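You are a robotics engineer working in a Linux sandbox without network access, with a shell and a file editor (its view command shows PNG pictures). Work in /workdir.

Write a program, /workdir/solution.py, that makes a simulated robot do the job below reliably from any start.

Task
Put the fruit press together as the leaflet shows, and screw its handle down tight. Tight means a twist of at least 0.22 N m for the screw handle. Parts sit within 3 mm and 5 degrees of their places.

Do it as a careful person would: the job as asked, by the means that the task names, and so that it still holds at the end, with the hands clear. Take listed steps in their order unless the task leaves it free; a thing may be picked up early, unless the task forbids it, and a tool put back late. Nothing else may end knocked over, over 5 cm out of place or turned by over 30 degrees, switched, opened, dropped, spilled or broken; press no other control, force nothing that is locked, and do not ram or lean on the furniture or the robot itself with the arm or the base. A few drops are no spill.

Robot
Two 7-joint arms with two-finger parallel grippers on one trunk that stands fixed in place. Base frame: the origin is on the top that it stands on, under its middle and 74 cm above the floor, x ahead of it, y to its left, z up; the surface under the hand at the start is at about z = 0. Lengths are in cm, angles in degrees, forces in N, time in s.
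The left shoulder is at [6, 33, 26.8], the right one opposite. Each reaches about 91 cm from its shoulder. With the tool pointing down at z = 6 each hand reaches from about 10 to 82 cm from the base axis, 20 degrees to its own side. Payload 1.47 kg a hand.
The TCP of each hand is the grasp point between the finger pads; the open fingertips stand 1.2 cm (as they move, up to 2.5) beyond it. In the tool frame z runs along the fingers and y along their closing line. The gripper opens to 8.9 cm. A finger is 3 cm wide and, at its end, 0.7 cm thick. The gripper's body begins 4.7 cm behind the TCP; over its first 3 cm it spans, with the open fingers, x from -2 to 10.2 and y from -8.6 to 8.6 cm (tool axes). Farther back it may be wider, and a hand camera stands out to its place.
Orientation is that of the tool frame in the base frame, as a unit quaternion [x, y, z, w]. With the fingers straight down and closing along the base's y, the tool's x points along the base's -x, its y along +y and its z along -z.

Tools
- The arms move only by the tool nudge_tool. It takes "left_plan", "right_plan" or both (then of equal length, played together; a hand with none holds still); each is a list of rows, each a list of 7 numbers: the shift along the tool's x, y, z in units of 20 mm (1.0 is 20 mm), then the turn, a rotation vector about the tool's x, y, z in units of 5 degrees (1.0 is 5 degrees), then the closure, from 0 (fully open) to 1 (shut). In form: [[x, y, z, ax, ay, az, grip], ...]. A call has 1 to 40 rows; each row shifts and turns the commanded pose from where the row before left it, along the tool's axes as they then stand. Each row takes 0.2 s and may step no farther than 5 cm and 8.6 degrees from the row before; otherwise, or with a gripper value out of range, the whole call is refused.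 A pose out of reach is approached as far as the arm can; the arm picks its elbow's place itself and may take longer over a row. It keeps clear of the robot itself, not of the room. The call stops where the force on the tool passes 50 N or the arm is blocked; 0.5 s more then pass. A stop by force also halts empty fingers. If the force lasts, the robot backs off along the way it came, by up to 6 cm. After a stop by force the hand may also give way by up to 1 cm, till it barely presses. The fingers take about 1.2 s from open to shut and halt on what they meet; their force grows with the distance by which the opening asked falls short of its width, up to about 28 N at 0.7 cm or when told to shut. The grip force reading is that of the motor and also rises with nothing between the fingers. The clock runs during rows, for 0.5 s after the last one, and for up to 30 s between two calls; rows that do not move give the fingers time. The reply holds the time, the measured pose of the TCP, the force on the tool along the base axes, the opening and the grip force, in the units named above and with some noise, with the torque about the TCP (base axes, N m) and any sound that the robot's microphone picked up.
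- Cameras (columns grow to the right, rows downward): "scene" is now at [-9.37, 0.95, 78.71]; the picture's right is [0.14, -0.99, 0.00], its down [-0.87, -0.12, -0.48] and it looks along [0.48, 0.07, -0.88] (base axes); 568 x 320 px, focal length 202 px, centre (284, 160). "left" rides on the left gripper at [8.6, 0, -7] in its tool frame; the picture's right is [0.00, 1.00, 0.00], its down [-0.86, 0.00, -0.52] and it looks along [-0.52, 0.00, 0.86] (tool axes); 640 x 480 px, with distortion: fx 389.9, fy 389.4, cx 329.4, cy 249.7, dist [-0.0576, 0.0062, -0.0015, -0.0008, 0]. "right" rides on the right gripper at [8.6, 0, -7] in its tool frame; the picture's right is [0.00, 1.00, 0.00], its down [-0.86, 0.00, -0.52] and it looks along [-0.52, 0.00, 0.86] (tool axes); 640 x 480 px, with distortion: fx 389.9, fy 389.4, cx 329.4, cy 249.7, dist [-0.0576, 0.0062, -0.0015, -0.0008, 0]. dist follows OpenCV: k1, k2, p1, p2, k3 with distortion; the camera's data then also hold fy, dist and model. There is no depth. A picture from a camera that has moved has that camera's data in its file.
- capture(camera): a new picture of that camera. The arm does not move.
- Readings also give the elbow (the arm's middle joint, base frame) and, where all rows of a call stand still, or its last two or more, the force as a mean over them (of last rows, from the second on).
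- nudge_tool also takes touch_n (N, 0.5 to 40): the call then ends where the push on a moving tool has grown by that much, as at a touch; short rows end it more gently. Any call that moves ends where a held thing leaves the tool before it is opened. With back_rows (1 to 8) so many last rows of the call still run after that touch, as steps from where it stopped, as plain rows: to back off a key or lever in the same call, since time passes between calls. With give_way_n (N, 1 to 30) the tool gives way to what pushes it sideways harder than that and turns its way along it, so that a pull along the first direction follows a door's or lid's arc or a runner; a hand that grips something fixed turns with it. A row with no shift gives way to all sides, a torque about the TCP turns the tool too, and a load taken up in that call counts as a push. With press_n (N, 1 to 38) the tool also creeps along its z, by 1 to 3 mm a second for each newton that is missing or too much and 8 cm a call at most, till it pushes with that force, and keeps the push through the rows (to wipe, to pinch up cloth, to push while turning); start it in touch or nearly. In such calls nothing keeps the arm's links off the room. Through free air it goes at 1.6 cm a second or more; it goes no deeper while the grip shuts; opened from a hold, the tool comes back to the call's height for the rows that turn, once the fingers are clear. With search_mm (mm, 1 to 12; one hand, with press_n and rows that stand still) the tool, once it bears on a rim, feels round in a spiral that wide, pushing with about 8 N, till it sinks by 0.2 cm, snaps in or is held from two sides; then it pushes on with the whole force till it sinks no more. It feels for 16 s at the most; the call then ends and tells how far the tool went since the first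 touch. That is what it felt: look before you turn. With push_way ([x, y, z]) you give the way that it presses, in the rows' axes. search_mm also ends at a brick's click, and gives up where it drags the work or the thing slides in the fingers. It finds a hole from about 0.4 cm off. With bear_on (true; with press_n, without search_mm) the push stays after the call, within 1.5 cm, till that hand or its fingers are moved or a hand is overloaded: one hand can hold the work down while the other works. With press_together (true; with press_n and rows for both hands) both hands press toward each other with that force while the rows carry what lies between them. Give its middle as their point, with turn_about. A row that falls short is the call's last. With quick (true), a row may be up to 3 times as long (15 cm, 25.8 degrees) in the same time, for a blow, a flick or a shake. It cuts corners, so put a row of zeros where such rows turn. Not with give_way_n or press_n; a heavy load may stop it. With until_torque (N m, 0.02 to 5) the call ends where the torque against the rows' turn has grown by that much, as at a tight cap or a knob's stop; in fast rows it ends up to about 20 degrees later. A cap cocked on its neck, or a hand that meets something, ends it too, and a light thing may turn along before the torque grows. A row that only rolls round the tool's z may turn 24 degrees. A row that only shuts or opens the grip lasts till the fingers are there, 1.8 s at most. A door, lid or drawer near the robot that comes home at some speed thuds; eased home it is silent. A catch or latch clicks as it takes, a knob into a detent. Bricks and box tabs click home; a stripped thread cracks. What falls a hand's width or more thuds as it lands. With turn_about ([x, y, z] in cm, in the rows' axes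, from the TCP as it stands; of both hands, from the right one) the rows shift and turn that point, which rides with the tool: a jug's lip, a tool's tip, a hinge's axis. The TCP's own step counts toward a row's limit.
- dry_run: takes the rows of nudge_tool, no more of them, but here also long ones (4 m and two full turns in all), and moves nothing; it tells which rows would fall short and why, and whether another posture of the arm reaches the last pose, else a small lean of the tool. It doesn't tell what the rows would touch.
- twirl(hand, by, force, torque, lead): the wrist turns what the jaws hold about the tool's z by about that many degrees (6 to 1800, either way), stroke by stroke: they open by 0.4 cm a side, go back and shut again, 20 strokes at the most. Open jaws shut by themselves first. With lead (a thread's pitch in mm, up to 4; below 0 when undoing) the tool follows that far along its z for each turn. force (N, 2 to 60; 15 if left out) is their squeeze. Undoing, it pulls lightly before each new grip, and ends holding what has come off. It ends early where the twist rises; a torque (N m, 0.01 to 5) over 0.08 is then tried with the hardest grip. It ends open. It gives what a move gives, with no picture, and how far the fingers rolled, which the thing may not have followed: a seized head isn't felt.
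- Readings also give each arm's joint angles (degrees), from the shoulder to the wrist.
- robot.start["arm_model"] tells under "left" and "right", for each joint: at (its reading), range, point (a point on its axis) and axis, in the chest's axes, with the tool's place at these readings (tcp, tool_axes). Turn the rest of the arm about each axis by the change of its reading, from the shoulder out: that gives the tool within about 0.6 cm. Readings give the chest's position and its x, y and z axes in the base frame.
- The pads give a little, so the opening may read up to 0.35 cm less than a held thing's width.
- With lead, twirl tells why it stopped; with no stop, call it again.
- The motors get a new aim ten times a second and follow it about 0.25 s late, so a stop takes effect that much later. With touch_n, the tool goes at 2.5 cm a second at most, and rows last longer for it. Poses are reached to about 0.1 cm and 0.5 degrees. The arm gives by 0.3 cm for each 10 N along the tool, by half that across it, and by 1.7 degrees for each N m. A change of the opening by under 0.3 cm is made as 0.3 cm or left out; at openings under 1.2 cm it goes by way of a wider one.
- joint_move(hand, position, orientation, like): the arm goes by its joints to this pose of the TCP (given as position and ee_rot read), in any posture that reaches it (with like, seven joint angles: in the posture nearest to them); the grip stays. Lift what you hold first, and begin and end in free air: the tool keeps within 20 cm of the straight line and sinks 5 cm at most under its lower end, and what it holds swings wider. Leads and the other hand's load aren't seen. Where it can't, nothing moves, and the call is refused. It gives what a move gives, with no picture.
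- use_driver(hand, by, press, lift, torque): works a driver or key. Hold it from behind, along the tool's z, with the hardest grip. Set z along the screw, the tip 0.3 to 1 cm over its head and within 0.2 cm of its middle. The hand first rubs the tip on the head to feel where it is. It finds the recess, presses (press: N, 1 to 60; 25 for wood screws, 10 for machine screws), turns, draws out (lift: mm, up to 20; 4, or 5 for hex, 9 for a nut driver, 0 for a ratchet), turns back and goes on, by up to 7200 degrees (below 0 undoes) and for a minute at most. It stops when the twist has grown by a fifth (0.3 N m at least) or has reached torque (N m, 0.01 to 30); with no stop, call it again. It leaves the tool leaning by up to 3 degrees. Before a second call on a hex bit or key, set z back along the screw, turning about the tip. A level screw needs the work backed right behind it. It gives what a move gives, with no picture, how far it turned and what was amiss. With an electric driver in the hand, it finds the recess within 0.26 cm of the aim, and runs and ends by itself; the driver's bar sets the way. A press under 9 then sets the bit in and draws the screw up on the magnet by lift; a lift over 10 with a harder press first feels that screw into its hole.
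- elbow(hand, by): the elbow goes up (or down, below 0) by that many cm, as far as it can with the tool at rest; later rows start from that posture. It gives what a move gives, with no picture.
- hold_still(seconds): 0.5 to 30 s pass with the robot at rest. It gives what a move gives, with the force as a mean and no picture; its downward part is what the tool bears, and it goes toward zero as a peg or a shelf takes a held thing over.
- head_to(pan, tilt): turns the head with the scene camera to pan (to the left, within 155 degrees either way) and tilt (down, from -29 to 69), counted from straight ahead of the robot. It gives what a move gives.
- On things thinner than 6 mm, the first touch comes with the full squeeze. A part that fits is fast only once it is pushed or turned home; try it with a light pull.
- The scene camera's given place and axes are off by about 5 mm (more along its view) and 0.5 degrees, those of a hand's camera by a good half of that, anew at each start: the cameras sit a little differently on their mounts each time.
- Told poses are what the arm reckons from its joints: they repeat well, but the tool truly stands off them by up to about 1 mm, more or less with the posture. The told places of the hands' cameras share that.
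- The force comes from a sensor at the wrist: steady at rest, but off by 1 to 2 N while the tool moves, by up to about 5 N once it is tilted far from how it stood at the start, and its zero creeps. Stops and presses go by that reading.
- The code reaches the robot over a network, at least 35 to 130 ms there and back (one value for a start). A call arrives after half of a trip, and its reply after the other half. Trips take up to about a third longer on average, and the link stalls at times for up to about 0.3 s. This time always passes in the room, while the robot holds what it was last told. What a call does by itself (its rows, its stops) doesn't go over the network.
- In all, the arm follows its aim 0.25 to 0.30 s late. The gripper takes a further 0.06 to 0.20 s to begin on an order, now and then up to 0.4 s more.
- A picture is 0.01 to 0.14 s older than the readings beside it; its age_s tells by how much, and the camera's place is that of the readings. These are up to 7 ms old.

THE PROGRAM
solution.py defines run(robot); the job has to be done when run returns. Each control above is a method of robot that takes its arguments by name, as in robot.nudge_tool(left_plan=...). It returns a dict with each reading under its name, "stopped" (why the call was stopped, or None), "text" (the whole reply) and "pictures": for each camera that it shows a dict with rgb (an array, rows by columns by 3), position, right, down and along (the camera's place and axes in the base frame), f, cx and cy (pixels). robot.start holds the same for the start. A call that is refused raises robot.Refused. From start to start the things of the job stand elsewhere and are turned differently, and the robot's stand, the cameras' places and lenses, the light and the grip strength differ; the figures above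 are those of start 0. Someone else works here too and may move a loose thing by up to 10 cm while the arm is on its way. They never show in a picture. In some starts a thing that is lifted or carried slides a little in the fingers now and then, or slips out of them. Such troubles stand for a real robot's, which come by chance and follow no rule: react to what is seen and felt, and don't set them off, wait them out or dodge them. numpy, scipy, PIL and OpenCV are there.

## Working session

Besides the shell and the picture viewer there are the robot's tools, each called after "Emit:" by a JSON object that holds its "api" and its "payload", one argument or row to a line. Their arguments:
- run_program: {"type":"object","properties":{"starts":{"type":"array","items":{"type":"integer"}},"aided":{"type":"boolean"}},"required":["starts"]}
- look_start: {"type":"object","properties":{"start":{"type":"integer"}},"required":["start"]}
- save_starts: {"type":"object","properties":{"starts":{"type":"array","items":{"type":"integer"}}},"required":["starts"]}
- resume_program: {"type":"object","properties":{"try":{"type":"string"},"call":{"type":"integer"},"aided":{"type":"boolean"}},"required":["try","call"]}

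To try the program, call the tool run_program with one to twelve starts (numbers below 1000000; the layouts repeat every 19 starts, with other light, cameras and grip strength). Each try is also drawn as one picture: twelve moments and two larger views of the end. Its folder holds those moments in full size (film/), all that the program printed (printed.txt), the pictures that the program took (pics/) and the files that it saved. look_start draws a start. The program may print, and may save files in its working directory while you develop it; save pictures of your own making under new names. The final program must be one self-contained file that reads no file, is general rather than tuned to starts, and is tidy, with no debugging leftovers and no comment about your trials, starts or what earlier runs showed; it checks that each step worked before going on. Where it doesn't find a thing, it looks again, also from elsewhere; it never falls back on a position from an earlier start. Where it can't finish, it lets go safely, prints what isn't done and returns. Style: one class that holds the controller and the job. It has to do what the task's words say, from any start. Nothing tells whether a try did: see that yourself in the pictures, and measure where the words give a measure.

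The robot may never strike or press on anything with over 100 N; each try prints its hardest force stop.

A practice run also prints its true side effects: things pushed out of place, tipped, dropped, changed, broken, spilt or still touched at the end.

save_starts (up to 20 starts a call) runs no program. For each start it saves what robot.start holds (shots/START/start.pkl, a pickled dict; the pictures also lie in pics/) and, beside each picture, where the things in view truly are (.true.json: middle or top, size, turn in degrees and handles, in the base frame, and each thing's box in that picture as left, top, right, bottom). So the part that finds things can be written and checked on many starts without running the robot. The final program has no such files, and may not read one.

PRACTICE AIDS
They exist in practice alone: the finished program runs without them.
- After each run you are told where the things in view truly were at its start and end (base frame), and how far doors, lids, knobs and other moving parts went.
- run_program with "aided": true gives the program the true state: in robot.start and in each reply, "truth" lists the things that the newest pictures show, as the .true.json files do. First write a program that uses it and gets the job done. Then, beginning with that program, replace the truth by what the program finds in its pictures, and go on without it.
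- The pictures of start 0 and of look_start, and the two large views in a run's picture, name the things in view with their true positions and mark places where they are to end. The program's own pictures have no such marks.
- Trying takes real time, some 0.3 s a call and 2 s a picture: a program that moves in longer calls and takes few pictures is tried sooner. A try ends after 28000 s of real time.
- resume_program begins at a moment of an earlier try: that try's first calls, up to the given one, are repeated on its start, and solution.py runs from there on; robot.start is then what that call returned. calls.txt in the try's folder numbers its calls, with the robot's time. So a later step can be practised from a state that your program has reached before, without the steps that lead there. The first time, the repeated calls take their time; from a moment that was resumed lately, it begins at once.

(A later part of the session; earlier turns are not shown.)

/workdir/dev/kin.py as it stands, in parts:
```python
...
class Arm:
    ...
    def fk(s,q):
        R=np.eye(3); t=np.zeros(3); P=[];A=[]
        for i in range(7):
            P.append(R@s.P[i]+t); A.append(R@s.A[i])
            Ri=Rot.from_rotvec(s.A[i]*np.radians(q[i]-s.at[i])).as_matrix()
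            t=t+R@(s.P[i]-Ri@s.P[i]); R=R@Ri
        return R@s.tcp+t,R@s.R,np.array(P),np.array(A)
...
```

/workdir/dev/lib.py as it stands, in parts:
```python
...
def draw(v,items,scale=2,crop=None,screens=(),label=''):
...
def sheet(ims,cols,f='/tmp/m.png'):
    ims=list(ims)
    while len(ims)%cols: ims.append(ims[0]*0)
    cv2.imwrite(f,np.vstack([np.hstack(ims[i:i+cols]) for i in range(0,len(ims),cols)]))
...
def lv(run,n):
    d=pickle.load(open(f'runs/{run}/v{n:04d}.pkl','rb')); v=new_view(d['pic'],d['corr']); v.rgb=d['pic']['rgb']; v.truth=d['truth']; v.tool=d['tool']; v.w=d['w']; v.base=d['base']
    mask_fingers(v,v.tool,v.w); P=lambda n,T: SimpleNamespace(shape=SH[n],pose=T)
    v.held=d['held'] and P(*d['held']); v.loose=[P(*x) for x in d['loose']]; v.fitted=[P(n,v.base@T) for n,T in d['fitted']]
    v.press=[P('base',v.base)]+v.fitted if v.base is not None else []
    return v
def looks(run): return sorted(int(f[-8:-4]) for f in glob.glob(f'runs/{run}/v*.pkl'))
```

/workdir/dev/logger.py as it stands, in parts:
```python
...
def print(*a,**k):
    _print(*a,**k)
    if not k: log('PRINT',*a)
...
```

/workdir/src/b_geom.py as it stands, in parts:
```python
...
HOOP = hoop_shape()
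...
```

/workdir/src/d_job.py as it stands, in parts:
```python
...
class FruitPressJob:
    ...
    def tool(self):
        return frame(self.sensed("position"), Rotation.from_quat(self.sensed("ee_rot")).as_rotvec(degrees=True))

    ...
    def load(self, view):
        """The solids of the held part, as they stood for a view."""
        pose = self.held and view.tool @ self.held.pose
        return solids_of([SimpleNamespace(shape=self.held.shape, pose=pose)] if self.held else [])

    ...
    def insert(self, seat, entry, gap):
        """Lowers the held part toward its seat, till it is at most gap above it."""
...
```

View /workdir/runs/014_start37/film.png

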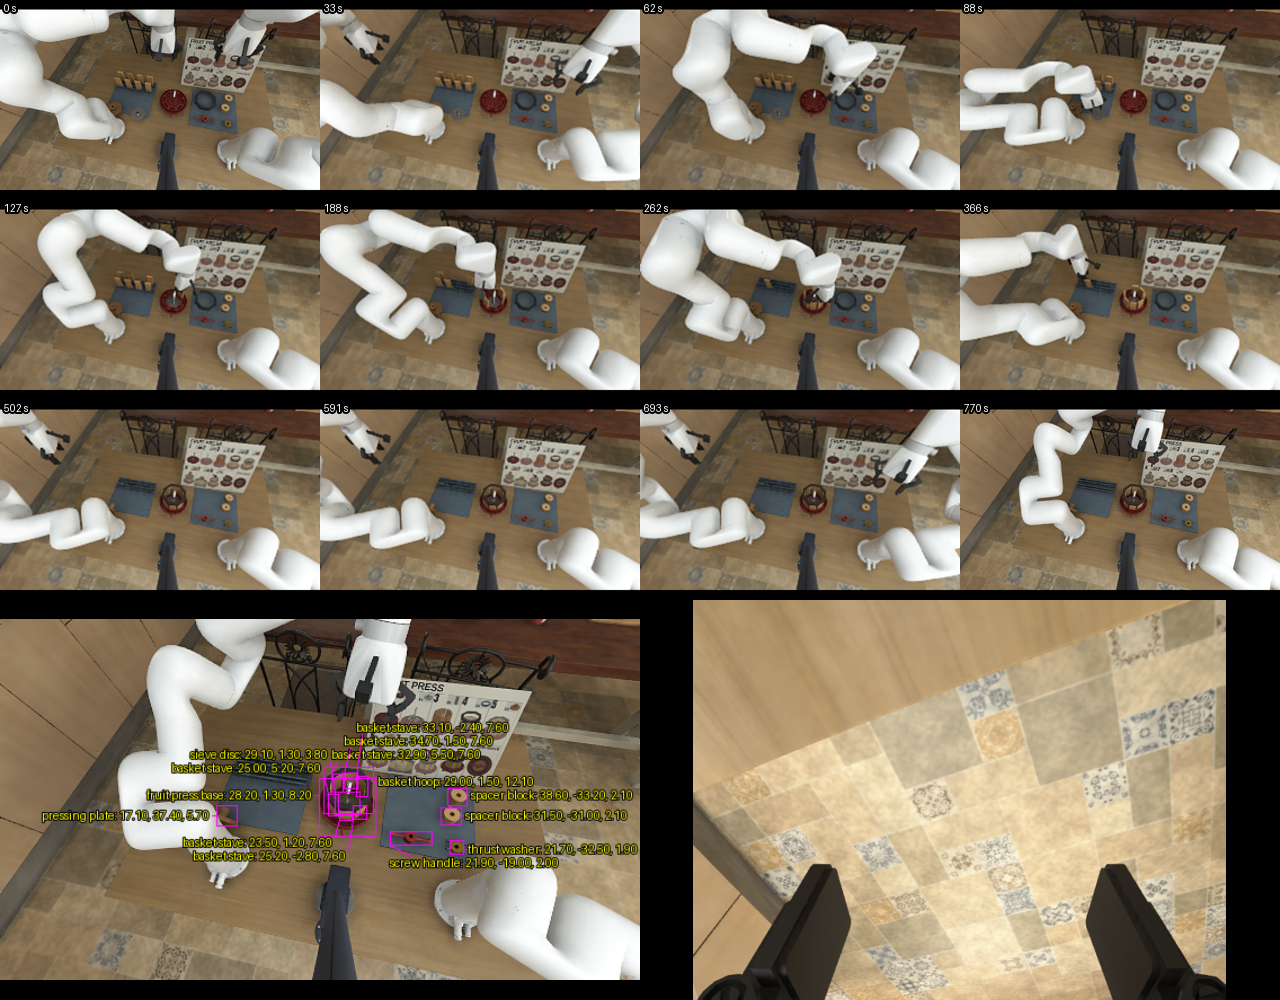

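```bash
cd /workdir && cat > /tmp/a.py <<'E'
exec(open('dev/lib.py').read())
ims=[]
for n in (246,253,260):
    v=lv('014_start37',n); ims.append(draw(v,[(HOOP,v.tool@v.held.pose)] if v.held else [(p.shape,p.pose) for p in v.loose if p.shape is HOOP],1,label=str(n)))
    print(n,[(t['name'][-6:],t['centre'],t['yaw']) for t in v.truth if 'stave' not in t['name']])
v=lv('014_start20',[k for k in looks('014_start20') if k<216][-1]); ims.append(draw(v,[(HOOP,v.tool@v.held.pose)] if v.held else [(p.shape,p.pose) for p in v.loose if p.shape is HOOP],1,label='20'))
sheet(ims,2)
E
python3 /tmp/a.py; awk '{n=substr($1,2)+0} n>=350&&n<=385' runs/014_start37/log.txt | grep -v -E "SEARCH" | sed -E 's/ +/ /g; s/stops so.*//' | cut -c1-170 | head -16; echo; awk '{n=substr($1,2)+0} n>=208&&n<=245' runs/014_start20/log.txt | sed -E 's/ +/ /g; s/stops so.*//' | cut -c1-190 | head -32
```

```text
246 [('s base', [28.2, 1.3, 8.2], -88.0), ('t hoop', [34.7, -18.8, 1.7], -90.0), ('e disc', [29.1, 1.3, 3.8], -127.0), (' plate', [17.8, 37.0, 2.8], -106.0), (' block', [38.4, -32.9, 2.1], -90.0), (' block', [31.1, -30.6, 2.1], -58.0), ('washer', [21.4, -32.3, 1.9], -90.0), ('handle', [21.4, -18.8, 2.0], -90.0)]
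253 [('s base', [28.2, 1.3, 8.2], -88.0), ('t hoop', [28.5, 1.8, 15.5], -88.0), ('e disc', [29.1, 1.3, 3.8], -127.0), (' plate', [17.8, 37.0, 2.8], -106.0), (' block', [38.6, -33.2, 2.1], -91.0), (' block', [31.5, -31.0, 2.1], -60.0), ('washer', [21.7, -32.5, 1.9], -91.0), ('handle', [21.9, -19.0, 2.0], -91.0)]
260 [('s base', [28.2, 1.3, 8.2], -88.0), ('t hoop', [29.0, 1.5, 12.1], -88.0), ('e disc', [29.1, 1.3, 3.8], -127.0), (' plate', [17.8, 37.0, 2.8], -106.0), (' block', [38.6, -33.2, 2.1], -91.0), (' block', [31.5, -31.0, 2.1], -60.0), ('washer', [21.7, -32.5, 1.9], -91.0), ('handle', [21.9, -19.0, 2.0], -91.0)]
[350 455] SEAT pressing plate [0. 0. 5.] h-135.0 t0.0 gap 1.7
[351 455] l 23 [28.79, 1.24, 22.71] F [-0.4, -0.4, 0.3] Mz 0.02 w 3.6 J [139, -45, -64, 129, -47, 83, -54] 
[352 462] fit see_load pressing plate 0.80 [-0.24 0.02 0.3 ] [ 0.73 11.53 -0.35]
[352 462] LOAD pressing plate base moved [ 0.01 -0.02 0.01 -0. 0. -0. ]
[353 462] l 2 [28.35, 0.86, 22.81] F [-0.8, -1.1, -0.6] Mz 0.03 w 3.6 J [143, -36, -64, 128, -49, 85, -50] 
[354 464] fit see_load pressing plate 0.69 [0. 0. 0.] [ 0.09 -0.11 -0.06]
[354 464] LOAD pressing plate base moved None
[356 464] l 13 [38.14, 0.03, 29.96] F [1.2, 0.4, 1.0] Mz 0.05 w 3.6 J [163, -59, -80, 84, -36, 111, -109] 
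[359 468] l 14 [30.6, 10.43, 29.99] F [-0.2, 0.4, 1.1] Mz 0.03 w 3.6 J [97, -63, -47, 142, -29, 71, -31] 
[362 473] l 8 [36.55, 6.8, 30.04] F [0.8, 0.5, 1.2] Mz 0.01 w 3.6 J [128, -59, -67, 114, -30, 89, -73] 
[363 476] PRINT Trying again, since the press wasn't found again.
[364 476] l 27 [19.06, 36.93, 9.5] F [9.9, 3.3, 4.3] Mz 0.24 w 3.32 J [41, -66, -54, 172, -44, 90, 17] 
[364 483] PRINT While putting it back, the left arm was held up on its way.
[365 483] l 1 [19.06, 36.9, 9.46] F [1.1, 0.7, 1.8] Mz 0.06 w 4.36 J [40, -66, -54, 172, -44, 89, 17] 
[366 485] l 3 [18.72, 36.72, 13.32] F [0.9, 0.7, 1.5] Mz 0.05 w 4.36 J [41, -71, -45, 168, -37, 97, 16] 
[367 486] fit is_seated pressing plate 0.00 [0. 0. 0.] [ 0. 0. -0.]

[208 292] GRASP right hoop [34.45 -9. 0.94] h0.3 t0.1 wound 84 lean 0 dry 57
[209 292] r 18 [30.27, -13.13, 8.81] F [-0.2, 0.2, 0.7] Mz 0.01 w 3.51 J [100, -33, -65, 156, -42, 47, -64]
[210 298] fit approach hoop 0.91 [ 0.02 0.03 -0.11] [ 0.03 0.08 -0.24]
[211 298] r 1 [30.32, -13.05, 5.89] F [-0.5, 0.4, -0.1] Mz 0.01 w 3.51 J [106, -26, -73, 158, -42, 38, -65]
[212 299] r 5 {'touch_n': 8} [30.38, -13.11, 4.01] F [-0.1, -0.1, 0.0] Mz 0.01 w 3.48 J [112, -21, -80, 158, -41, 32, -66]
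[213 301] r 1 [30.37, -13.12, 4.0] F [-0.9, -0.4, 0.5] Mz 0.01 w 1.43 J [112, -21, -80, 158, -41, 32, -66]
[214 302] r 3 [30.34, -13.11, 6.58] F [-0.4, 0.4, -1.9] Mz 0.01 w 1.43 J [104, -27, -71, 157, -42, 40, -65]
[215 304] SEAT hoop [ 0. 0. 11.3] h-0.0 t0.0 gap 0
[216 304] r 13 [30.35, -13.05, 20.83] F [-0.4, 0.1, -0.1] Mz 0.01 w 0.0 J [95, -46, -47, 146, -34, 72, -66] stopped in row 5 (right hand): the held thing left the tool; the commanded pose is
[216 306] PRINT Trying again, since the hoop slipped out of the fingers.
[217 306] r 1 [30.36, -13.03, 20.86] F [-0.4, 0.0, 0.2] Mz 0.01 w 0.81 J [95, -46, -47, 146, -34, 72, -66]
[218 307] r 3 [30.34, -13.09, 24.8] F [-0.4, 0.3, 0.3] Mz 0.0 w 0.81 J [94, -46, -43, 141, -30, 78, -67]
[219 308] fit is_seated hoop 0.00 [-0. 0. 0.] [0. 0. 0.]
[221 308] r 11 [27.32, 11.07, 24.77] F [-0.1, -0.3, 0.3] Mz 0.01 w 8.89 J [169, -14, -99, 110, -15, 68, -124]
[222 313] fit is_seated hoop 0.00 [-0.14 0.04 -0.17] [1.32 1.68 0.39]
[224 313] r 14 [27.55, 11.35, 24.7] F [-0.4, 0.3, 0.2] Mz 0.01 w 8.89 J [172, -15, -102, 109, -16, 69, -33]
[225 317] fit is_seated hoop 0.04 [-0.19 0.15 1.19] [-1.75 2.44 -0.53]
[225 317] SEATED hoop False
[227 317] r 21 [29.94, -62.01, 30.08] F [-0.5, 0.4, 0.2] Mz 0.01 w 8.89 J [63, -88, -46, 117, -64, 127, -60]
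[229 323] l 19 [30.91, 11.35, 29.09] F [-0.1, 0.9, 0.2] Mz 0.05 w 8.89 J [94, -22, -53, 119, -1, 92, -134]
[230 327] SEARCH space [ 38.15 -22.98 0.93] h0.0 t0.1; space [ 29.86 -22.98 0.98] h-0.0 t0.1; washe [ 21.39 -24.29 1.3 ] h0.0 t0.0; handl [21.15 -9.01 0.84] h90.2 t0.0; press [19.24 43.1 0.7
[232 327] l 19 [30.13, 62.07, 29.89] F [-0.5, 0.3, 0.1] Mz 0.0 w 8.89 J [30, -48, -56, 122, -38, 90, -85]
[233 334] GRASP right hoop [ 32.17 -10.8 0.66] h-5.6 t0.1 wound 52 lean 0 dry 64
[234 334] r 20 [32.8, -4.95, 8.35] F [-0.1, 0.2, 0.1] Mz 0.01 w 3.41 J [139, -73, -84, 138, -73, 82, -78]
[235 340] fit approach hoop 0.97 [ 0.23 -0.03 0.19] [-0.03 -0.06 0.14]
[236 340] r 1 [33.05, -5.0, 5.86] F [-0.6, 0.1, 0.3] Mz 0.02 w 3.41 J [140, -73, -88, 138, -77, 79, -77]
[237 341] r 5 {'touch_n': 8} [33.09, -4.98, 3.92] F [-0.6, 0.0, 0.2] Mz 0.01 w 3.41 J [140, -74, -91, 139, -80, 78, -76]
[238 343] r 1 [33.1, -4.98, 3.92] F [-0.9, -0.1, 0.4] Mz 0.03 w 1.43 J [140, -74, -91, 139, -80, 78, -76]
[239 345] r 3 [33.03, -5.01, 6.44] F [-0.6, 0.2, -2.0] Mz 0.0 w 1.43 J [139, -73, -87, 139, -77, 79, -77]
[240 346] SEAT hoop [ 0. 0. 11.3] h-45.0 t0.0 gap 0
[241 346] r 13 [31.72, 15.37, 17.11] F [0.0, 0.0, -1.8] Mz 0.0 w 1.43 J [112, 31, -60, 102, 29, 64, -94]
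[242 350] fit see_load hoop 0.84 [ 0.12 -0.03 -0.02] [0.01 0.2 0.06]
```

View /tmp/m.png

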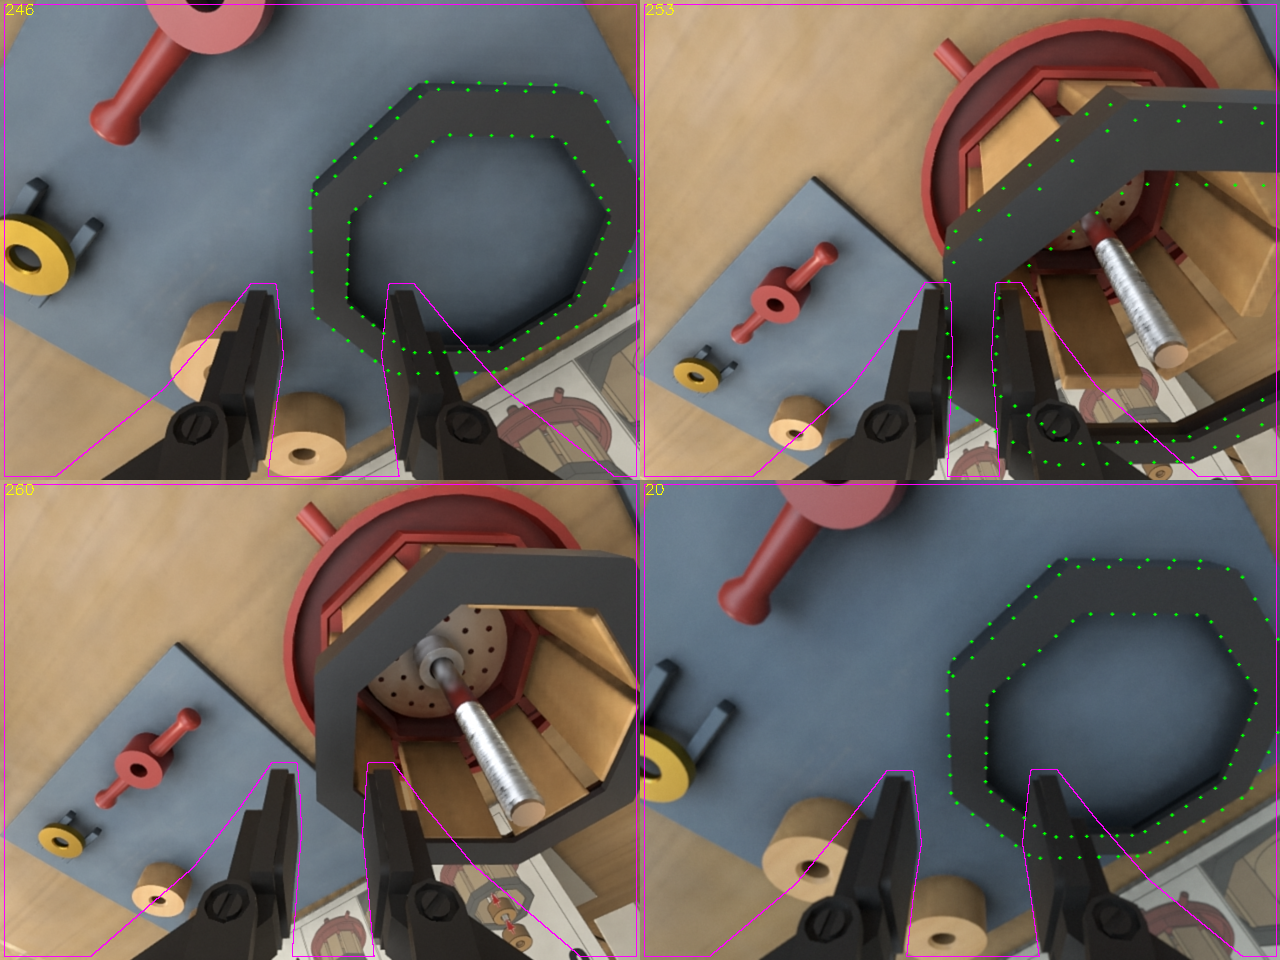

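```bash
cd /workdir
python3 - <<'E'
import sys; sys.path.insert(0,'/workdir/dev')
from kin import *
s=pickle.load(open('shots/0/start.pkl','rb')); a=Arm(s['arm_model']['left'])
p,R,P,A=a.fk([0]*7); print(p,P)
for j4 in (160,165,170,175,181):
    p,R,P,A=a.fk([0,0,0,j4,0,0,0])
    # wrist centre = closest point between axes 5 and 6
    M=np.c_[A[4],-A[5]]; t=np.linalg.lstsq(M,P[5]-P[4],rcond=None)[0]; W=P[4]+t[0]*A[4]
    print(j4,np.linalg.norm(W-[6,33,26.8]), R.T@(W-p))
E
```

```text
[ -4.11  33.01 115.04] [[  6.    33.    26.8 ]
 [  6.    33.    26.8 ]
 [  6.    33.    56.1 ]
 [ 11.25  33.    56.1 ]
 [  3.49  33.01  90.36]
 [  3.49  33.01  90.36]
 [ -4.1   33.01 100.06]]
160 24.249051143459997 [ -7.6    0.   -24.68]
165 21.67425959770246 [ -7.6    0.   -24.68]
170 19.081070704700576 [ -7.6    0.   -24.68]
175 16.485205733460703 [ -7.6    0.   -24.68]
181 13.40112318482249 [ -7.6    0.   -24.68]
```

```bash
cd /workdir && cat build.sh && wc -l src/* && cat src/a_head.py src/b_geom.py
```

```text
#!/bin/bash
# ./build.sh dev  -> solution.py with logging;  ./build.sh -> final
cd /workdir; cat src/a_head.py src/b_geom.py src/c_vis.py src/d_job.py > solution.py
[ "$1" = dev ] && cat dev/logger.py >> solution.py
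[ -n "$2" ] && cat $2 >> solution.py
python3 -c "import solution" && rm -f log.txt && wc -l solution.py
   15 src/a_head.py
  236 src/b_geom.py
  265 src/c_vis.py
  563 src/d_job.py
 1079 total
"""Puts the fruit press together as its leaflet shows and screws the handle tight.

Lengths are in cm, angles in degrees. A pose is a 4 x 4 matrix in the base frame; a part's own
frame has its origin in the middle of its underside and z up. Parts are found by fitting the
edges of their shapes to the pictures of the hand cameras.
"""
import itertools
import time
from types import SimpleNamespace

import cv2
import numpy as np
from scipy.optimize import least_squares
from scipy.spatial.transform import Rotation


# ---------------------------------------------------------------- poses

def frame(place=(0, 0, 0), turn=(0, 0, 0)):
    """The pose with this place and this rotation vector."""
    pose = np.eye(4)
    pose[:3, :3] = cv2.Rodrigues(np.radians(np.asarray(turn, float)))[0]
    pose[:3, 3] = place
    return pose


def yawed(angle):
    return frame(turn=(0, 0, angle))


def pitched(angle):
    return frame(turn=(0, angle, 0))


def raised(height):
    return frame((0, 0, height))


def inverse(pose):
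    return np.linalg.inv(pose)


def carried(pose, points):
    return np.asarray(points, float) @ pose[:3, :3].T + pose[:3, 3]


def turn_of(pose):
    return Rotation.from_matrix(pose[:3, :3]).as_rotvec(degrees=True)


def change_to(start, end):
    """The shift and the turn from one pose to another, in the axes of the first."""
    change = inverse(start) @ end
    return np.r_[change[:3, 3], turn_of(change)]


def wrapped(angle, period=360):
    return (angle + period / 2) % period - period / 2


def heading(pose):
    """How far the pose's y axis is turned from the base's, seen from above."""
    return np.degrees(np.arctan2(-pose[0, 1], pose[1, 1]))


def levelled(pose):
    """The pose, stood upright on the table."""
    return frame((*pose[:2, 3], 0)) @ yawed(heading(pose))


def tilt(pose):
    return np.degrees(np.arccos(np.clip(pose[2, 2], -1, 1)))


def apart(a, b):
    return np.linalg.norm(a[:3, 3] - b[:3, 3])


def grid(*axes):
    return np.array(list(itertools.product(*axes)), float)


def span(half, step):
    count = round(half / step)
    return np.arange(-count, count + 1) * step


# ---------------------------------------------------------------- shapes
# An edge point is a row of place and tangent; a solid is convex, a row for each of its planes.

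def circle(radius, z):
    angle = np.linspace(0, 2 * np.pi, int(20 + 7 * radius), endpoint=False)
    cos, sin = np.cos(angle), np.sin(angle)
    return np.c_[radius * cos, radius * sin, np.full_like(cos, z), -sin, cos, 0 * cos]


def line(start, end, count):
    way = np.subtract(end, start)
    return np.c_[np.linspace(start, end, count), np.tile(way / np.linalg.norm(way), (count, 1))]


def moved(pose, edges):
    return np.c_[carried(pose, edges[:, :3]), edges[:, 3:] @ pose[:3, :3].T]


def eightfold(edges):
    return np.vstack([moved(yawed(45 * k), edges) for k in range(8)])


def octagon(apothem, z, half):
    return eightfold(line((apothem, -half, z), (apothem, half, z), 6))


def cylinder(radius, low, high):
    normals = circle(1, 0)[:, :3]
    return np.vstack([np.c_[normals, np.full(len(normals), -radius)],
                      [0, 0, -1, low], [0, 0, 1, -high]])


def box(low, high):
    return np.vstack([np.c_[-np.eye(3), low], np.c_[np.eye(3), np.negative(high)]])


def wall(inner, outer, low, high):
    """An eight-sided wall, as eight solids."""
    side = np.vstack([box((inner, -9, low), (outer, 9, high)),
                      [-0.383, 0.924, 0, 0], [-0.383, -0.924, 0, 0]])
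    return [side @ yawed(45 * k) for k in range(8)]


def new_shape(name, colour, skin, edges, solids, rods=(), period=0, **more):
    """skin: points that show the colour; rods: (radius, end, end) of round pieces, whose outline
    depends on the view; period: the turn about z after which it looks the same, 0 if round."""
    return SimpleNamespace(name=name, colour=colour, skin=np.asarray(skin)[:, :3],
                           edges=np.vstack(edges), solids=solids, rods=rods, period=period, **more)


def placed(shape, pose):
    """The same shape, told in a frame in which it has this pose."""
    return new_shape(shape.name, shape.colour, carried(pose, shape.skin), [moved(pose, shape.edges)],
                     [solid @ inverse(pose) for solid in shape.solids],
                     [(radius, *carried(pose, ends)) for radius, *ends in shape.rods], shape.period)


def round_shape(name, colour, tiers, bore, **more):
    """A stack of cylinders (radius, low, high), of which the top one is gripped; bore is the
    radius and the height of the upper edge of its hole."""
    radius, _, height = tiers[-1]
    wide, _, shoulder = tiers[0]
    skin = circle((wide + (radius if len(tiers) > 1 else bore[0])) / 2, shoulder)[::3]
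    edges = [circle(*bore)] + [circle(r, high) for r, _, high in tiers]
    edges += [circle(r, low) for r, low, high in tiers if high - low > 0.5]
    return new_shape(name, colour, skin, edges, [cylinder(*tier) for tier in tiers],
                     [(r, (0, 0, low), (0, 0, high)) for r, low, high in tiers if high - low > 1],
                     height=height, width=2 * radius, **more)


def base_shape():
    pocket_ends = np.vstack([line((5.35, y, 4.69), (5.85, y, 4.69), 3) for y in (-1.806, 1.806)])
    edges = [octagon(6.615, 4.8, 2.2), octagon(4.525, 4.79, 1.5), octagon(5.083, 4.6, 1.4),
             octagon(6.106, 4.59, 1.4), eightfold(pocket_ends), circle(8.249, 3.99)]
    solids = [cylinder(8.8, 0, FLOOR), cylinder(0.55, FLOOR, SPINDLE_TOP),
              *wall(4.55, 6.6, FLOOR, 4.5)]
    return new_shape("base", "red", circle(7.6, 3.9)[::4], edges, solids, period=45)


def stave_shape():
    edges = [line((x, y, 1), (x, y, 9.5), 10) for x in (-1.77, 1.77) for y in (-0.49, 0.49)]
    for z in (0.03, 9.97):
        edges += [line((-1.5, y, z), (1.5, y, z), 8) for y in (-0.49, 0.49)]
        edges += [line((x, -0.3, z), (x, 0.3, z), 6) for x in (-1.77, 1.77)]
    skin = grid((-1.2, 0, 1.2), [0], (6, 8, 10))
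    return new_shape("stave", "wood", skin, edges, [box((-1.78, -0.5, 0.02), (1.78, 0.5, 9.98))],
                     period=180, height=10, width=1.0, depth=2.0)


def hoop_shape():
    edges = [octagon(6.6, 1.7, 2.4), octagon(5.14, 1.7, 1.8), octagon(6.6, 0, 2.4)]
    solids = wall(5.14, 6.6, 1.3, 1.7) + wall(6.2, 6.6, 0, 1.3)
    return new_shape("hoop", "black", circle(6.0, 1.7)[::4], edges, solids, period=45,
                     height=1.7, width=1.45, depth=1.1)


def handle_shape():
    shape = round_shape("handle", "red", [(1.7, 0, 2.4)], (0.62, 2.4), depth=1.8)
    shape.period = 180
    for side in (-1, 1):
        shape.rods += [(0.5, (2.0 * side, 0, 1.2), (3.2 * side, 0, 1.2)),
                       (0.5, (3.5 * side, 0, 1.2), (4.7 * side, 0, 1.2))]
        shape.skin = np.vstack([shape.skin, grid(side * np.arange(2.5, 6, 0.8), [0], [1.3])])
    shape.solids.append(cylinder(0.5, -6, 6) @ inverse(raised(1.2) @ pitched(90)))
    return shape


DOWN = pitched(180)
MAT = 0.8
FLOOR = 2.6
SPINDLE_TOP = 16.3
ALOFT = 19.5
SEEN = 0.62
HOVER = 3.5
TIGHT = 0.35
WIDE_OPEN = 8.92
POCKETS = [yawed(45 * k) @ frame((0, 5.6, FLOOR)) for k in range(8)]
BASE = base_shape()
STAVE = stave_shape()
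HOOP = hoop_shape()
HANDLE = handle_shape()
DISC = round_shape("sieve disc", "steel", [(4.3, 0, 0.3), (1.2, 0.3, 2.4)], (0.65, 2.4), depth=1.4)
PLATE = round_shape("pressing plate", "wood", [(4.8, 0, 1.2), (1.8, 1.2, 4.0)], (0.65, 4.0), depth=1.4)
SPACER = round_shape("spacer block", "wood", [(2.4, 0, 2.6)], (0.66, 2.4), depth=1.5)
WASHER = round_shape("washer", "brass", [(1.9, 0, 0.6)], (0.69, 0.47), depth=0.5)
COUNTS = {"sieve disc": 1, "stave": 8, "hoop": 1, "pressing plate": 1, "spacer block": 2,
          "washer": 1, "handle": 1}


def fingertip(opening):
    """How far the fingertips stand beyond the TCP: they swing on links."""
    return np.sqrt(5.5 ** 2 - (opening / 2 - 0.894) ** 2) - 3.0


def finger_section(opening, side, back):
    """Points round a finger in the tool frame, this far behind its tip."""
    half = np.interp(back, (2, 8), (1.5, 1.9))
    thickness = np.interp(back, (0, 2, 4, 8), (0.7, 1.3, 1.9, 4.2))
    return grid((-half, 0, half), side * (opening / 2 + np.array([0, thickness / 2, thickness])),
                [fingertip(opening) - back])


def gripper_points(opening):
    """Points on the fingers, the body, the camera and the wrist, in the tool frame."""
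    fingers = [finger_section(opening, side, back) for side in (-1, 1) for back in np.arange(0.2, 9)]
    return np.vstack(fingers + [grid(span(2, 1), span(5, 1), (-4.7, -6, -7.5)),
                                grid(np.arange(3.2, 10.3), span(3, 1), (-4.7, -8)),
                                grid(span(4.5, 1.5), span(4.5, 1.5), (-10, -14))])


def grasps(shape):
    """The tool's poses in the part's frame, each with its lean about the closing line."""
    if shape is HOOP:
        sites = [yawed(45 * k) @ frame((0, 5.87, 0)) @ yawed(flip) for k in range(8) for flip in (0, 180)]
    else:
        sites = [yawed(angle) for angle in range(0, 360, shape.period or 15)]
    for site, lean in itertools.product(sites, (0, -8, 8, -16, 16)):
        tips = shape.height - shape.depth + 0.8 * abs(np.sin(np.radians(lean)))
        yield site @ raised(tips) @ pitched(lean) @ raised(fingertip(shape.width)) @ DOWN, lean


def clearance(points, solids):
    return min((points @ planes[:, :3].T + planes[:, 3]).max(1).min() for planes in solids)
```

```bash
cd /workdir && cat src/c_vis.py
```

```text
# ---------------------------------------------------------------- pictures

def camera_pose(picture):
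    pose = frame(picture["position"])
    axes = np.array([picture["right"], picture["down"], picture["along"]]).T
    pose[:3, :3] = Rotation.from_matrix(axes).as_matrix()
    return pose


def distance_to(marked):
    return cv2.distanceTransform(np.uint8(~marked), cv2.DIST_L2, 3)


def colour_distances(rgb):
    """How far each pixel is from each of a few colours, taken widely enough for any light."""
    hue, saturation, value = cv2.split(cv2.cvtColor(rgb / 255, cv2.COLOR_RGB2HSV))
    return {"red": distance_to((abs(wrapped(hue)) < 16) & (saturation > 0.3)),
            "wood": distance_to((hue > 12) & (hue < 65) & (saturation > 0.1) & (value > 0.25)),
            "brass": distance_to((hue > 33) & (hue < 70) & (saturation > 0.3)),
            "steel": distance_to((saturation < 0.36) & (value > 0.2)),
            "black": distance_to((saturation < 0.4) & (value < 0.42))}


def edge_distances(rgb):
    """For eight directions, how far each pixel is from an edge that runs that way. Slopes that a
    wide blur keeps are shading, not edges."""
    def slopes(blur):
        image = cv2.GaussianBlur(np.sqrt(rgb + 20), (0, 0), blur)
        return np.array([cv2.Sobel(image, cv2.CV_32F, *order, scale=300) for order in ((1, 0), (0, 1))])

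    fine, wide = slopes(1.3), slopes(4)
    fine *= np.clip(1 - 0.9 * (fine * wide).sum(0) / ((fine * fine).sum(0) + 1), 0, 1)
    strength = np.hypot(*fine)
    gx, gy = np.take_along_axis(fine, strength.argmax(2)[None, ..., None], 3)[..., 0]
    least = max(50, 3.0 * np.percentile(strength.max(2), 35))
    edge = cv2.Canny(np.int16(gx), np.int16(gy), least, 1.5 * least, L2gradient=True) > 0
    way = np.degrees(np.arctan2(gx, -gy))
    return np.array([distance_to(edge & (abs(wrapped(way - 22.5 * k, 180)) <= 22.5)) for k in range(8)])


def new_view(picture, correction=np.eye(4)):
    """A picture, made ready for fitting; correction is where its camera truly sits."""
    rgb = picture["rgb"].astype(np.float32)
    free = np.zeros(rgb.shape[:2], np.uint8)
    free[4:-4, 4:-4] = 1
    return SimpleNamespace(
        pose=camera_pose(picture) @ correction, centre=np.array([picture["cx"], picture["cy"]]),
        focal=np.array([picture["f"], picture.get("fy", picture["f"])]),
        lens=picture.get("dist", [0] * 5), free=free, image=cv2.GaussianBlur(rgb, (0, 0), 0.7),
        colours=colour_distances(cv2.blur(rgb, (3, 3))), distances=edge_distances(rgb))


def project(view, points, correction=np.eye(4)):
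    local = carried(inverse(view.pose @ correction), points)
    depth = np.maximum(local[..., 2], 0.1)
    x, y = local[..., 0] / depth, local[..., 1] / depth
    k1, k2, p1, p2, k3 = view.lens
    r = np.minimum(x * x + y * y, 2)
    gain = 1 + r * (k1 + r * (k2 + r * k3))
    return np.stack([x * gain + 2 * p1 * x * y + p2 * (r + 2 * x * x),
                     y * gain + 2 * p2 * x * y + p1 * (r + 2 * y * y)], -1) * view.focal + view.centre


def pixels(view, points):
    """The rows and columns where points show; those outside fall on the picture's border."""
    spot = np.clip(np.rint(project(view, points)), 0, np.array(view.free.shape[::-1]) - 1)
    return spot[..., 1].astype(int), spot[..., 0].astype(int)


def mask(view, points):
    """Leaves what these points enclose in the picture out of all fitting."""
    hull = cv2.convexHull(np.int32(np.rint(project(view, points))))
    cv2.fillConvexPoly(view.free, hull, 0)
    cv2.polylines(view.free, [hull], True, 0, 2)


def mask_fingers(view, tool, opening):
    for side, backs in itertools.product((-1, 1), ((0, 2), (2, 4), (4, 8))):
        mask(view, carried(tool, np.vstack([finger_section(opening, side, back) for back in backs])))


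def solids_of(parts):
    return [solid @ inverse(part.pose) for part in parts for solid in part.shape.solids]


def hidden(eye, points, solids):
    """Which points lie behind or within one of the solids."""
    behind = np.zeros(len(points), bool)
    for planes in solids:
        slope = (points - eye) @ planes[:, :3].T + 1e-9
        cross = -(planes[:, :3] @ eye + planes[:, 3] + 0.04) / slope
        enter = np.where(slope < 0, cross, 0).max(1)
        behind |= enter < np.where(slope > 0, cross, 1).min(1).clip(max=1)
    return behind


def outline(view, shape, pose, screens=()):
    """The edges of a shape that face the camera and that no screening solid hides."""
    eye = carried(inverse(pose), view.pose[:3, 3])
    edges = [shape.edges]
    for radius, start, end in shape.rods:
        axis = line(start, end, 7)[1:-1]
        across = np.cross(axis[0, 3:], eye - start)
        distance = max(np.linalg.norm(across), 1.01 * radius)
        sine = radius / distance
        toward = np.cross(across, axis[0, 3:]) * sine
        for side in (-1, 1):
            edges.append(axis + np.r_[(toward + side * across * np.sqrt(1 - sine ** 2)) * sine, 0, 0, 0])
    edges = np.vstack(edges)
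    return edges[~hidden(eye, edges[:, :3], shape.solids + [solid @ pose for solid in screens])]


def picture_edges(view, edges):
    """Where edges show in the picture, their directions there, and how long they look."""
    spots = project(view, edges[:, :3])
    ways = project(view, edges[:, :3] + 0.01 * edges[:, 3:]) - spots
    lengths = np.linalg.norm(ways, axis=1) + 1e-9
    return spots, ways / lengths[:, None], lengths


def likeness(view, shape, pose, shifts=np.zeros((1, 3)), slack=0.0, screens=(), most=400):
    """From 0 to 1, how well the picture shows the shape at the pose, for each shift of it."""
    skin = carried(pose, shape.skin)
    rows, columns = pixels(view, skin[~hidden(view.pose[:3, 3], skin, screens)] + shifts[:, None])
    free = view.free[rows, columns]
    colour = view.colours[shape.colour]
    colour_share = ((colour[rows, columns] == 0) * free).sum(1) / free.sum(1).clip(1)
    edges = moved(pose, outline(view, shape, pose, screens)) if colour_share.max() > 0.2 else []
    if len(edges) < 12:
        return np.zeros(len(shifts))
    edges = edges[np.linspace(0, len(edges) - 1, min(most, len(edges))).astype(int)]
    _, ways, lengths = picture_edges(view, edges)
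    bins = np.rint(np.arctan2(ways[:, 1], ways[:, 0]) * 8 / np.pi).astype(int) % 8
    rows, columns = pixels(view, edges[:, :3] + shifts[:, None])
    reach = 1.2 + slack * view.focal[0] / apart(view.pose, pose)
    weights = view.free[rows, columns] * lengths
    distances = np.maximum(view.distances[bins, rows, columns], colour[rows, columns] - 2.5)
    near = np.clip(1.6 - distances / reach, 0, 1)
    edge_share = (near * weights).sum(1) / np.maximum(weights.sum(1), 0.6 * lengths.sum())
    return edge_share * np.minimum(1, 0.2 + 1.2 * colour_share)


def nearest_edges(view, edges, reach):
    """The picture's edges within reach of the given ones: which have one, its spot, its normal."""
    spots, ways, _ = picture_edges(view, edges)
    normals = np.c_[-ways[:, 1], ways[:, 0]]
    offsets = span(reach + 1, 0.5)
    across = spots[:, None] + normals[:, None] * offsets[:, None]
    profile = sum(cv2.remap(view.image, np.float32(across + along * ways[:, None]), None,
                            cv2.INTER_LINEAR) for along in (-1.5, 0, 1.5)) / 3
    step = np.linalg.norm(profile[:, 2:] - profile[:, :-2], axis=2)
    before, here, after = step[:, :-2], step[:, 1:-1], step[:, 2:]
    offsets = offsets[2:-2]
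    peaks = here * (here >= after) * (here > before) * np.exp(-0.85 * (offsets / reach) ** 2)
    best = np.arange(len(edges)), peaks.argmax(1)
    fine = 0.25 * (before - after)[best] / np.minimum((before - 2 * here + after)[best], -1e-6)
    found = (peaks[best] > 3) & (view.free[pixels(view, edges[:, :3])] > 0)
    return found, (spots + normals * (offsets[best[1]] + fine)[:, None])[found], normals[found]


def fit_edges(view, shape, prior, spread, start, screens=()):
    """The pose near start that lays the shape's edges on those of the picture; spread tells how
    far it is likely to be from the prior, along and about the prior's axes."""
    state = change_to(prior, start)
    stiffness = np.asarray(spread, float) ** -2

    def pose(x):
        return prior @ frame(x[:3], x[3:])

    for reach in (4, 3, 2, 1.5):
        edges = outline(view, shape, pose(state), screens)
        if len(edges) < 12:
            break
        found, spots, normals = nearest_edges(view, moved(pose(state), edges), reach)
        for _ in range(3):
            error, *stepped = (
                ((project(view, carried(pose(state + step), edges[found, :3])) - spots) * normals).sum(1)
                for step in 1e-3 * np.eye(7, 6, -1))
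            slopes = (np.array(stepped) - error) / 1e-3
            weighted = slopes / (1 + (error * 3 / reach) ** 2)
            state -= np.linalg.solve(weighted @ slopes.T + np.diag(stiffness),
                                     weighted @ error + stiffness * state)
    return pose(state)


def fit_camera(views, poses):
    """From the base as it seems to stand in several views: its pose, where the camera truly sits,
    and the misfit in pixels that is left."""
    points = BASE.edges[::5, :3]
    seen = [project(view, carried(pose, points)) for view, pose in zip(views, poses)]
    first = levelled(poses[0])
    spread = np.array([3, 3, 0.01, 10, 0.3, 0.3, 0.6, 0.3, 0.3, 0.3])

    def unpack(x):
        return first @ frame(x[:3], (0, 0, x[3])), frame(x[4:7], x[7:])

    def misfit(x):
        pose, correction = unpack(x)
        return np.r_[np.ravel([project(view, carried(pose, points), correction) - spots
                               for view, spots in zip(views, seen)]), x / spread]

    answer = least_squares(misfit, np.zeros(10))
    return *unpack(answer.x), np.sqrt(np.mean(answer.fun ** 2))


def home_in(view, shape, guess, shifts, turns, spread, screens=(), doubt=0.0):
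    """The best pose near a guess, and its likeness. Shifts and turns are in the guess's axes;
    doubt is what a pose loses for lying a whole spread from the guess."""
    shifts = shifts @ guess[:3, :3].T
    tries = []
    for turn in turns:
        pose = guess @ turn
        scores = likeness(view, shape, pose, shifts, 0.1, screens, 80)
        tries.append((scores.max(), frame(shifts[scores.argmax()]) @ pose))
    starts = [pose for _, pose in sorted(tries, key=lambda entry: -entry[0])[:3]]
    fits = [fit_edges(view, shape, guess, spread, start, screens) for start in starts + [guess]]
    return max(((likeness(view, shape, pose, screens=screens)[0], pose) for pose in fits),
               key=lambda fit: fit[0] - doubt * np.linalg.norm(change_to(guess, fit[1]) / spread))


def refine(view, shape, guess, screens=()):
    """A resting part's pose near a guess, and its likeness; it may lie askew on an edge."""
    turns = [yawed(angle) for angle in ((-4, 0, 4) if shape.period else [0])]
    depth = 0.1 if shape is STAVE else 0.8
    spread = [1, 1, depth / 2, 0.3, 0.3, 6]
    level = home_in(view, shape, guess, grid(span(0.8, 0.2), span(0.8, 0.2), span(depth, 0.4)),
                    turns, spread, screens)
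    if shape.name in ("base", "stave") or level[0] < 0.3:
        return level
    turns = [frame(turn=carried(yawed(way), (angle, 0, 0)))
             for angle in (0, 7, 15) for way in range(0, 360 if angle else 1, 45)]
    spread[3:5] = 12, 12
    askew = home_in(view, shape, level[1], grid(span(0.6, 0.2), span(0.6, 0.2), span(0.4, 0.4)),
                    turns, spread, screens)
    return askew if askew[0] > level[0] + 0.05 else level


def spot_all(view, shape, around, radius, most, screens=()):
    """Up to so many poses at which the picture shows the shape, within a radius of a place."""
    shifts = grid(span(3, 0.6), span(3, 0.6), [0])
    rests = [raised(0 if shape.name == "base" else MAT) @ yawed(angle) for angle in span(shape.period / 2, 7.5)]
    tries = []
    for tile in grid(span(radius, 6), span(radius, 6), [0]) + [*around[:2], 0]:
        if view.free[pixels(view, tile + shifts + rests[0][:3, 3] + shape.skin.mean(0))].any():
            for rest in rests:
                scores = likeness(view, shape, frame(tile) @ rest, shifts, 0.35, screens, 60)
                tries.append((scores.max(), frame(tile + shifts[scores.argmax()]) @ rest))
    guesses = []
    for score, pose in sorted(tries, key=lambda entry: -entry[0]):
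        if score > 0.45 and all(apart(pose, other) > 1.5 for other in guesses):
            guesses.append(pose)
    poses = [refine(view, shape, guess, screens)[1] for guess in guesses[:2 * most + 3]]
    poses = [pose for pose in poses
             if view.free[pixels(view, carried(pose, shape.edges[:, :3]))].mean() > 0.85]
    rest_of_view = SimpleNamespace(**{**vars(view), "free": view.free.copy()})
    found = []
    while poses and len(found) < most:
        scores = [likeness(rest_of_view, shape, pose, screens=screens)[0] for pose in poses]
        if max(scores) < SEEN:
            break
        found.append(poses.pop(np.argmax(scores)))
        mask(rest_of_view, carried(found[-1], shape.edges[:, :3]))
    return found
```

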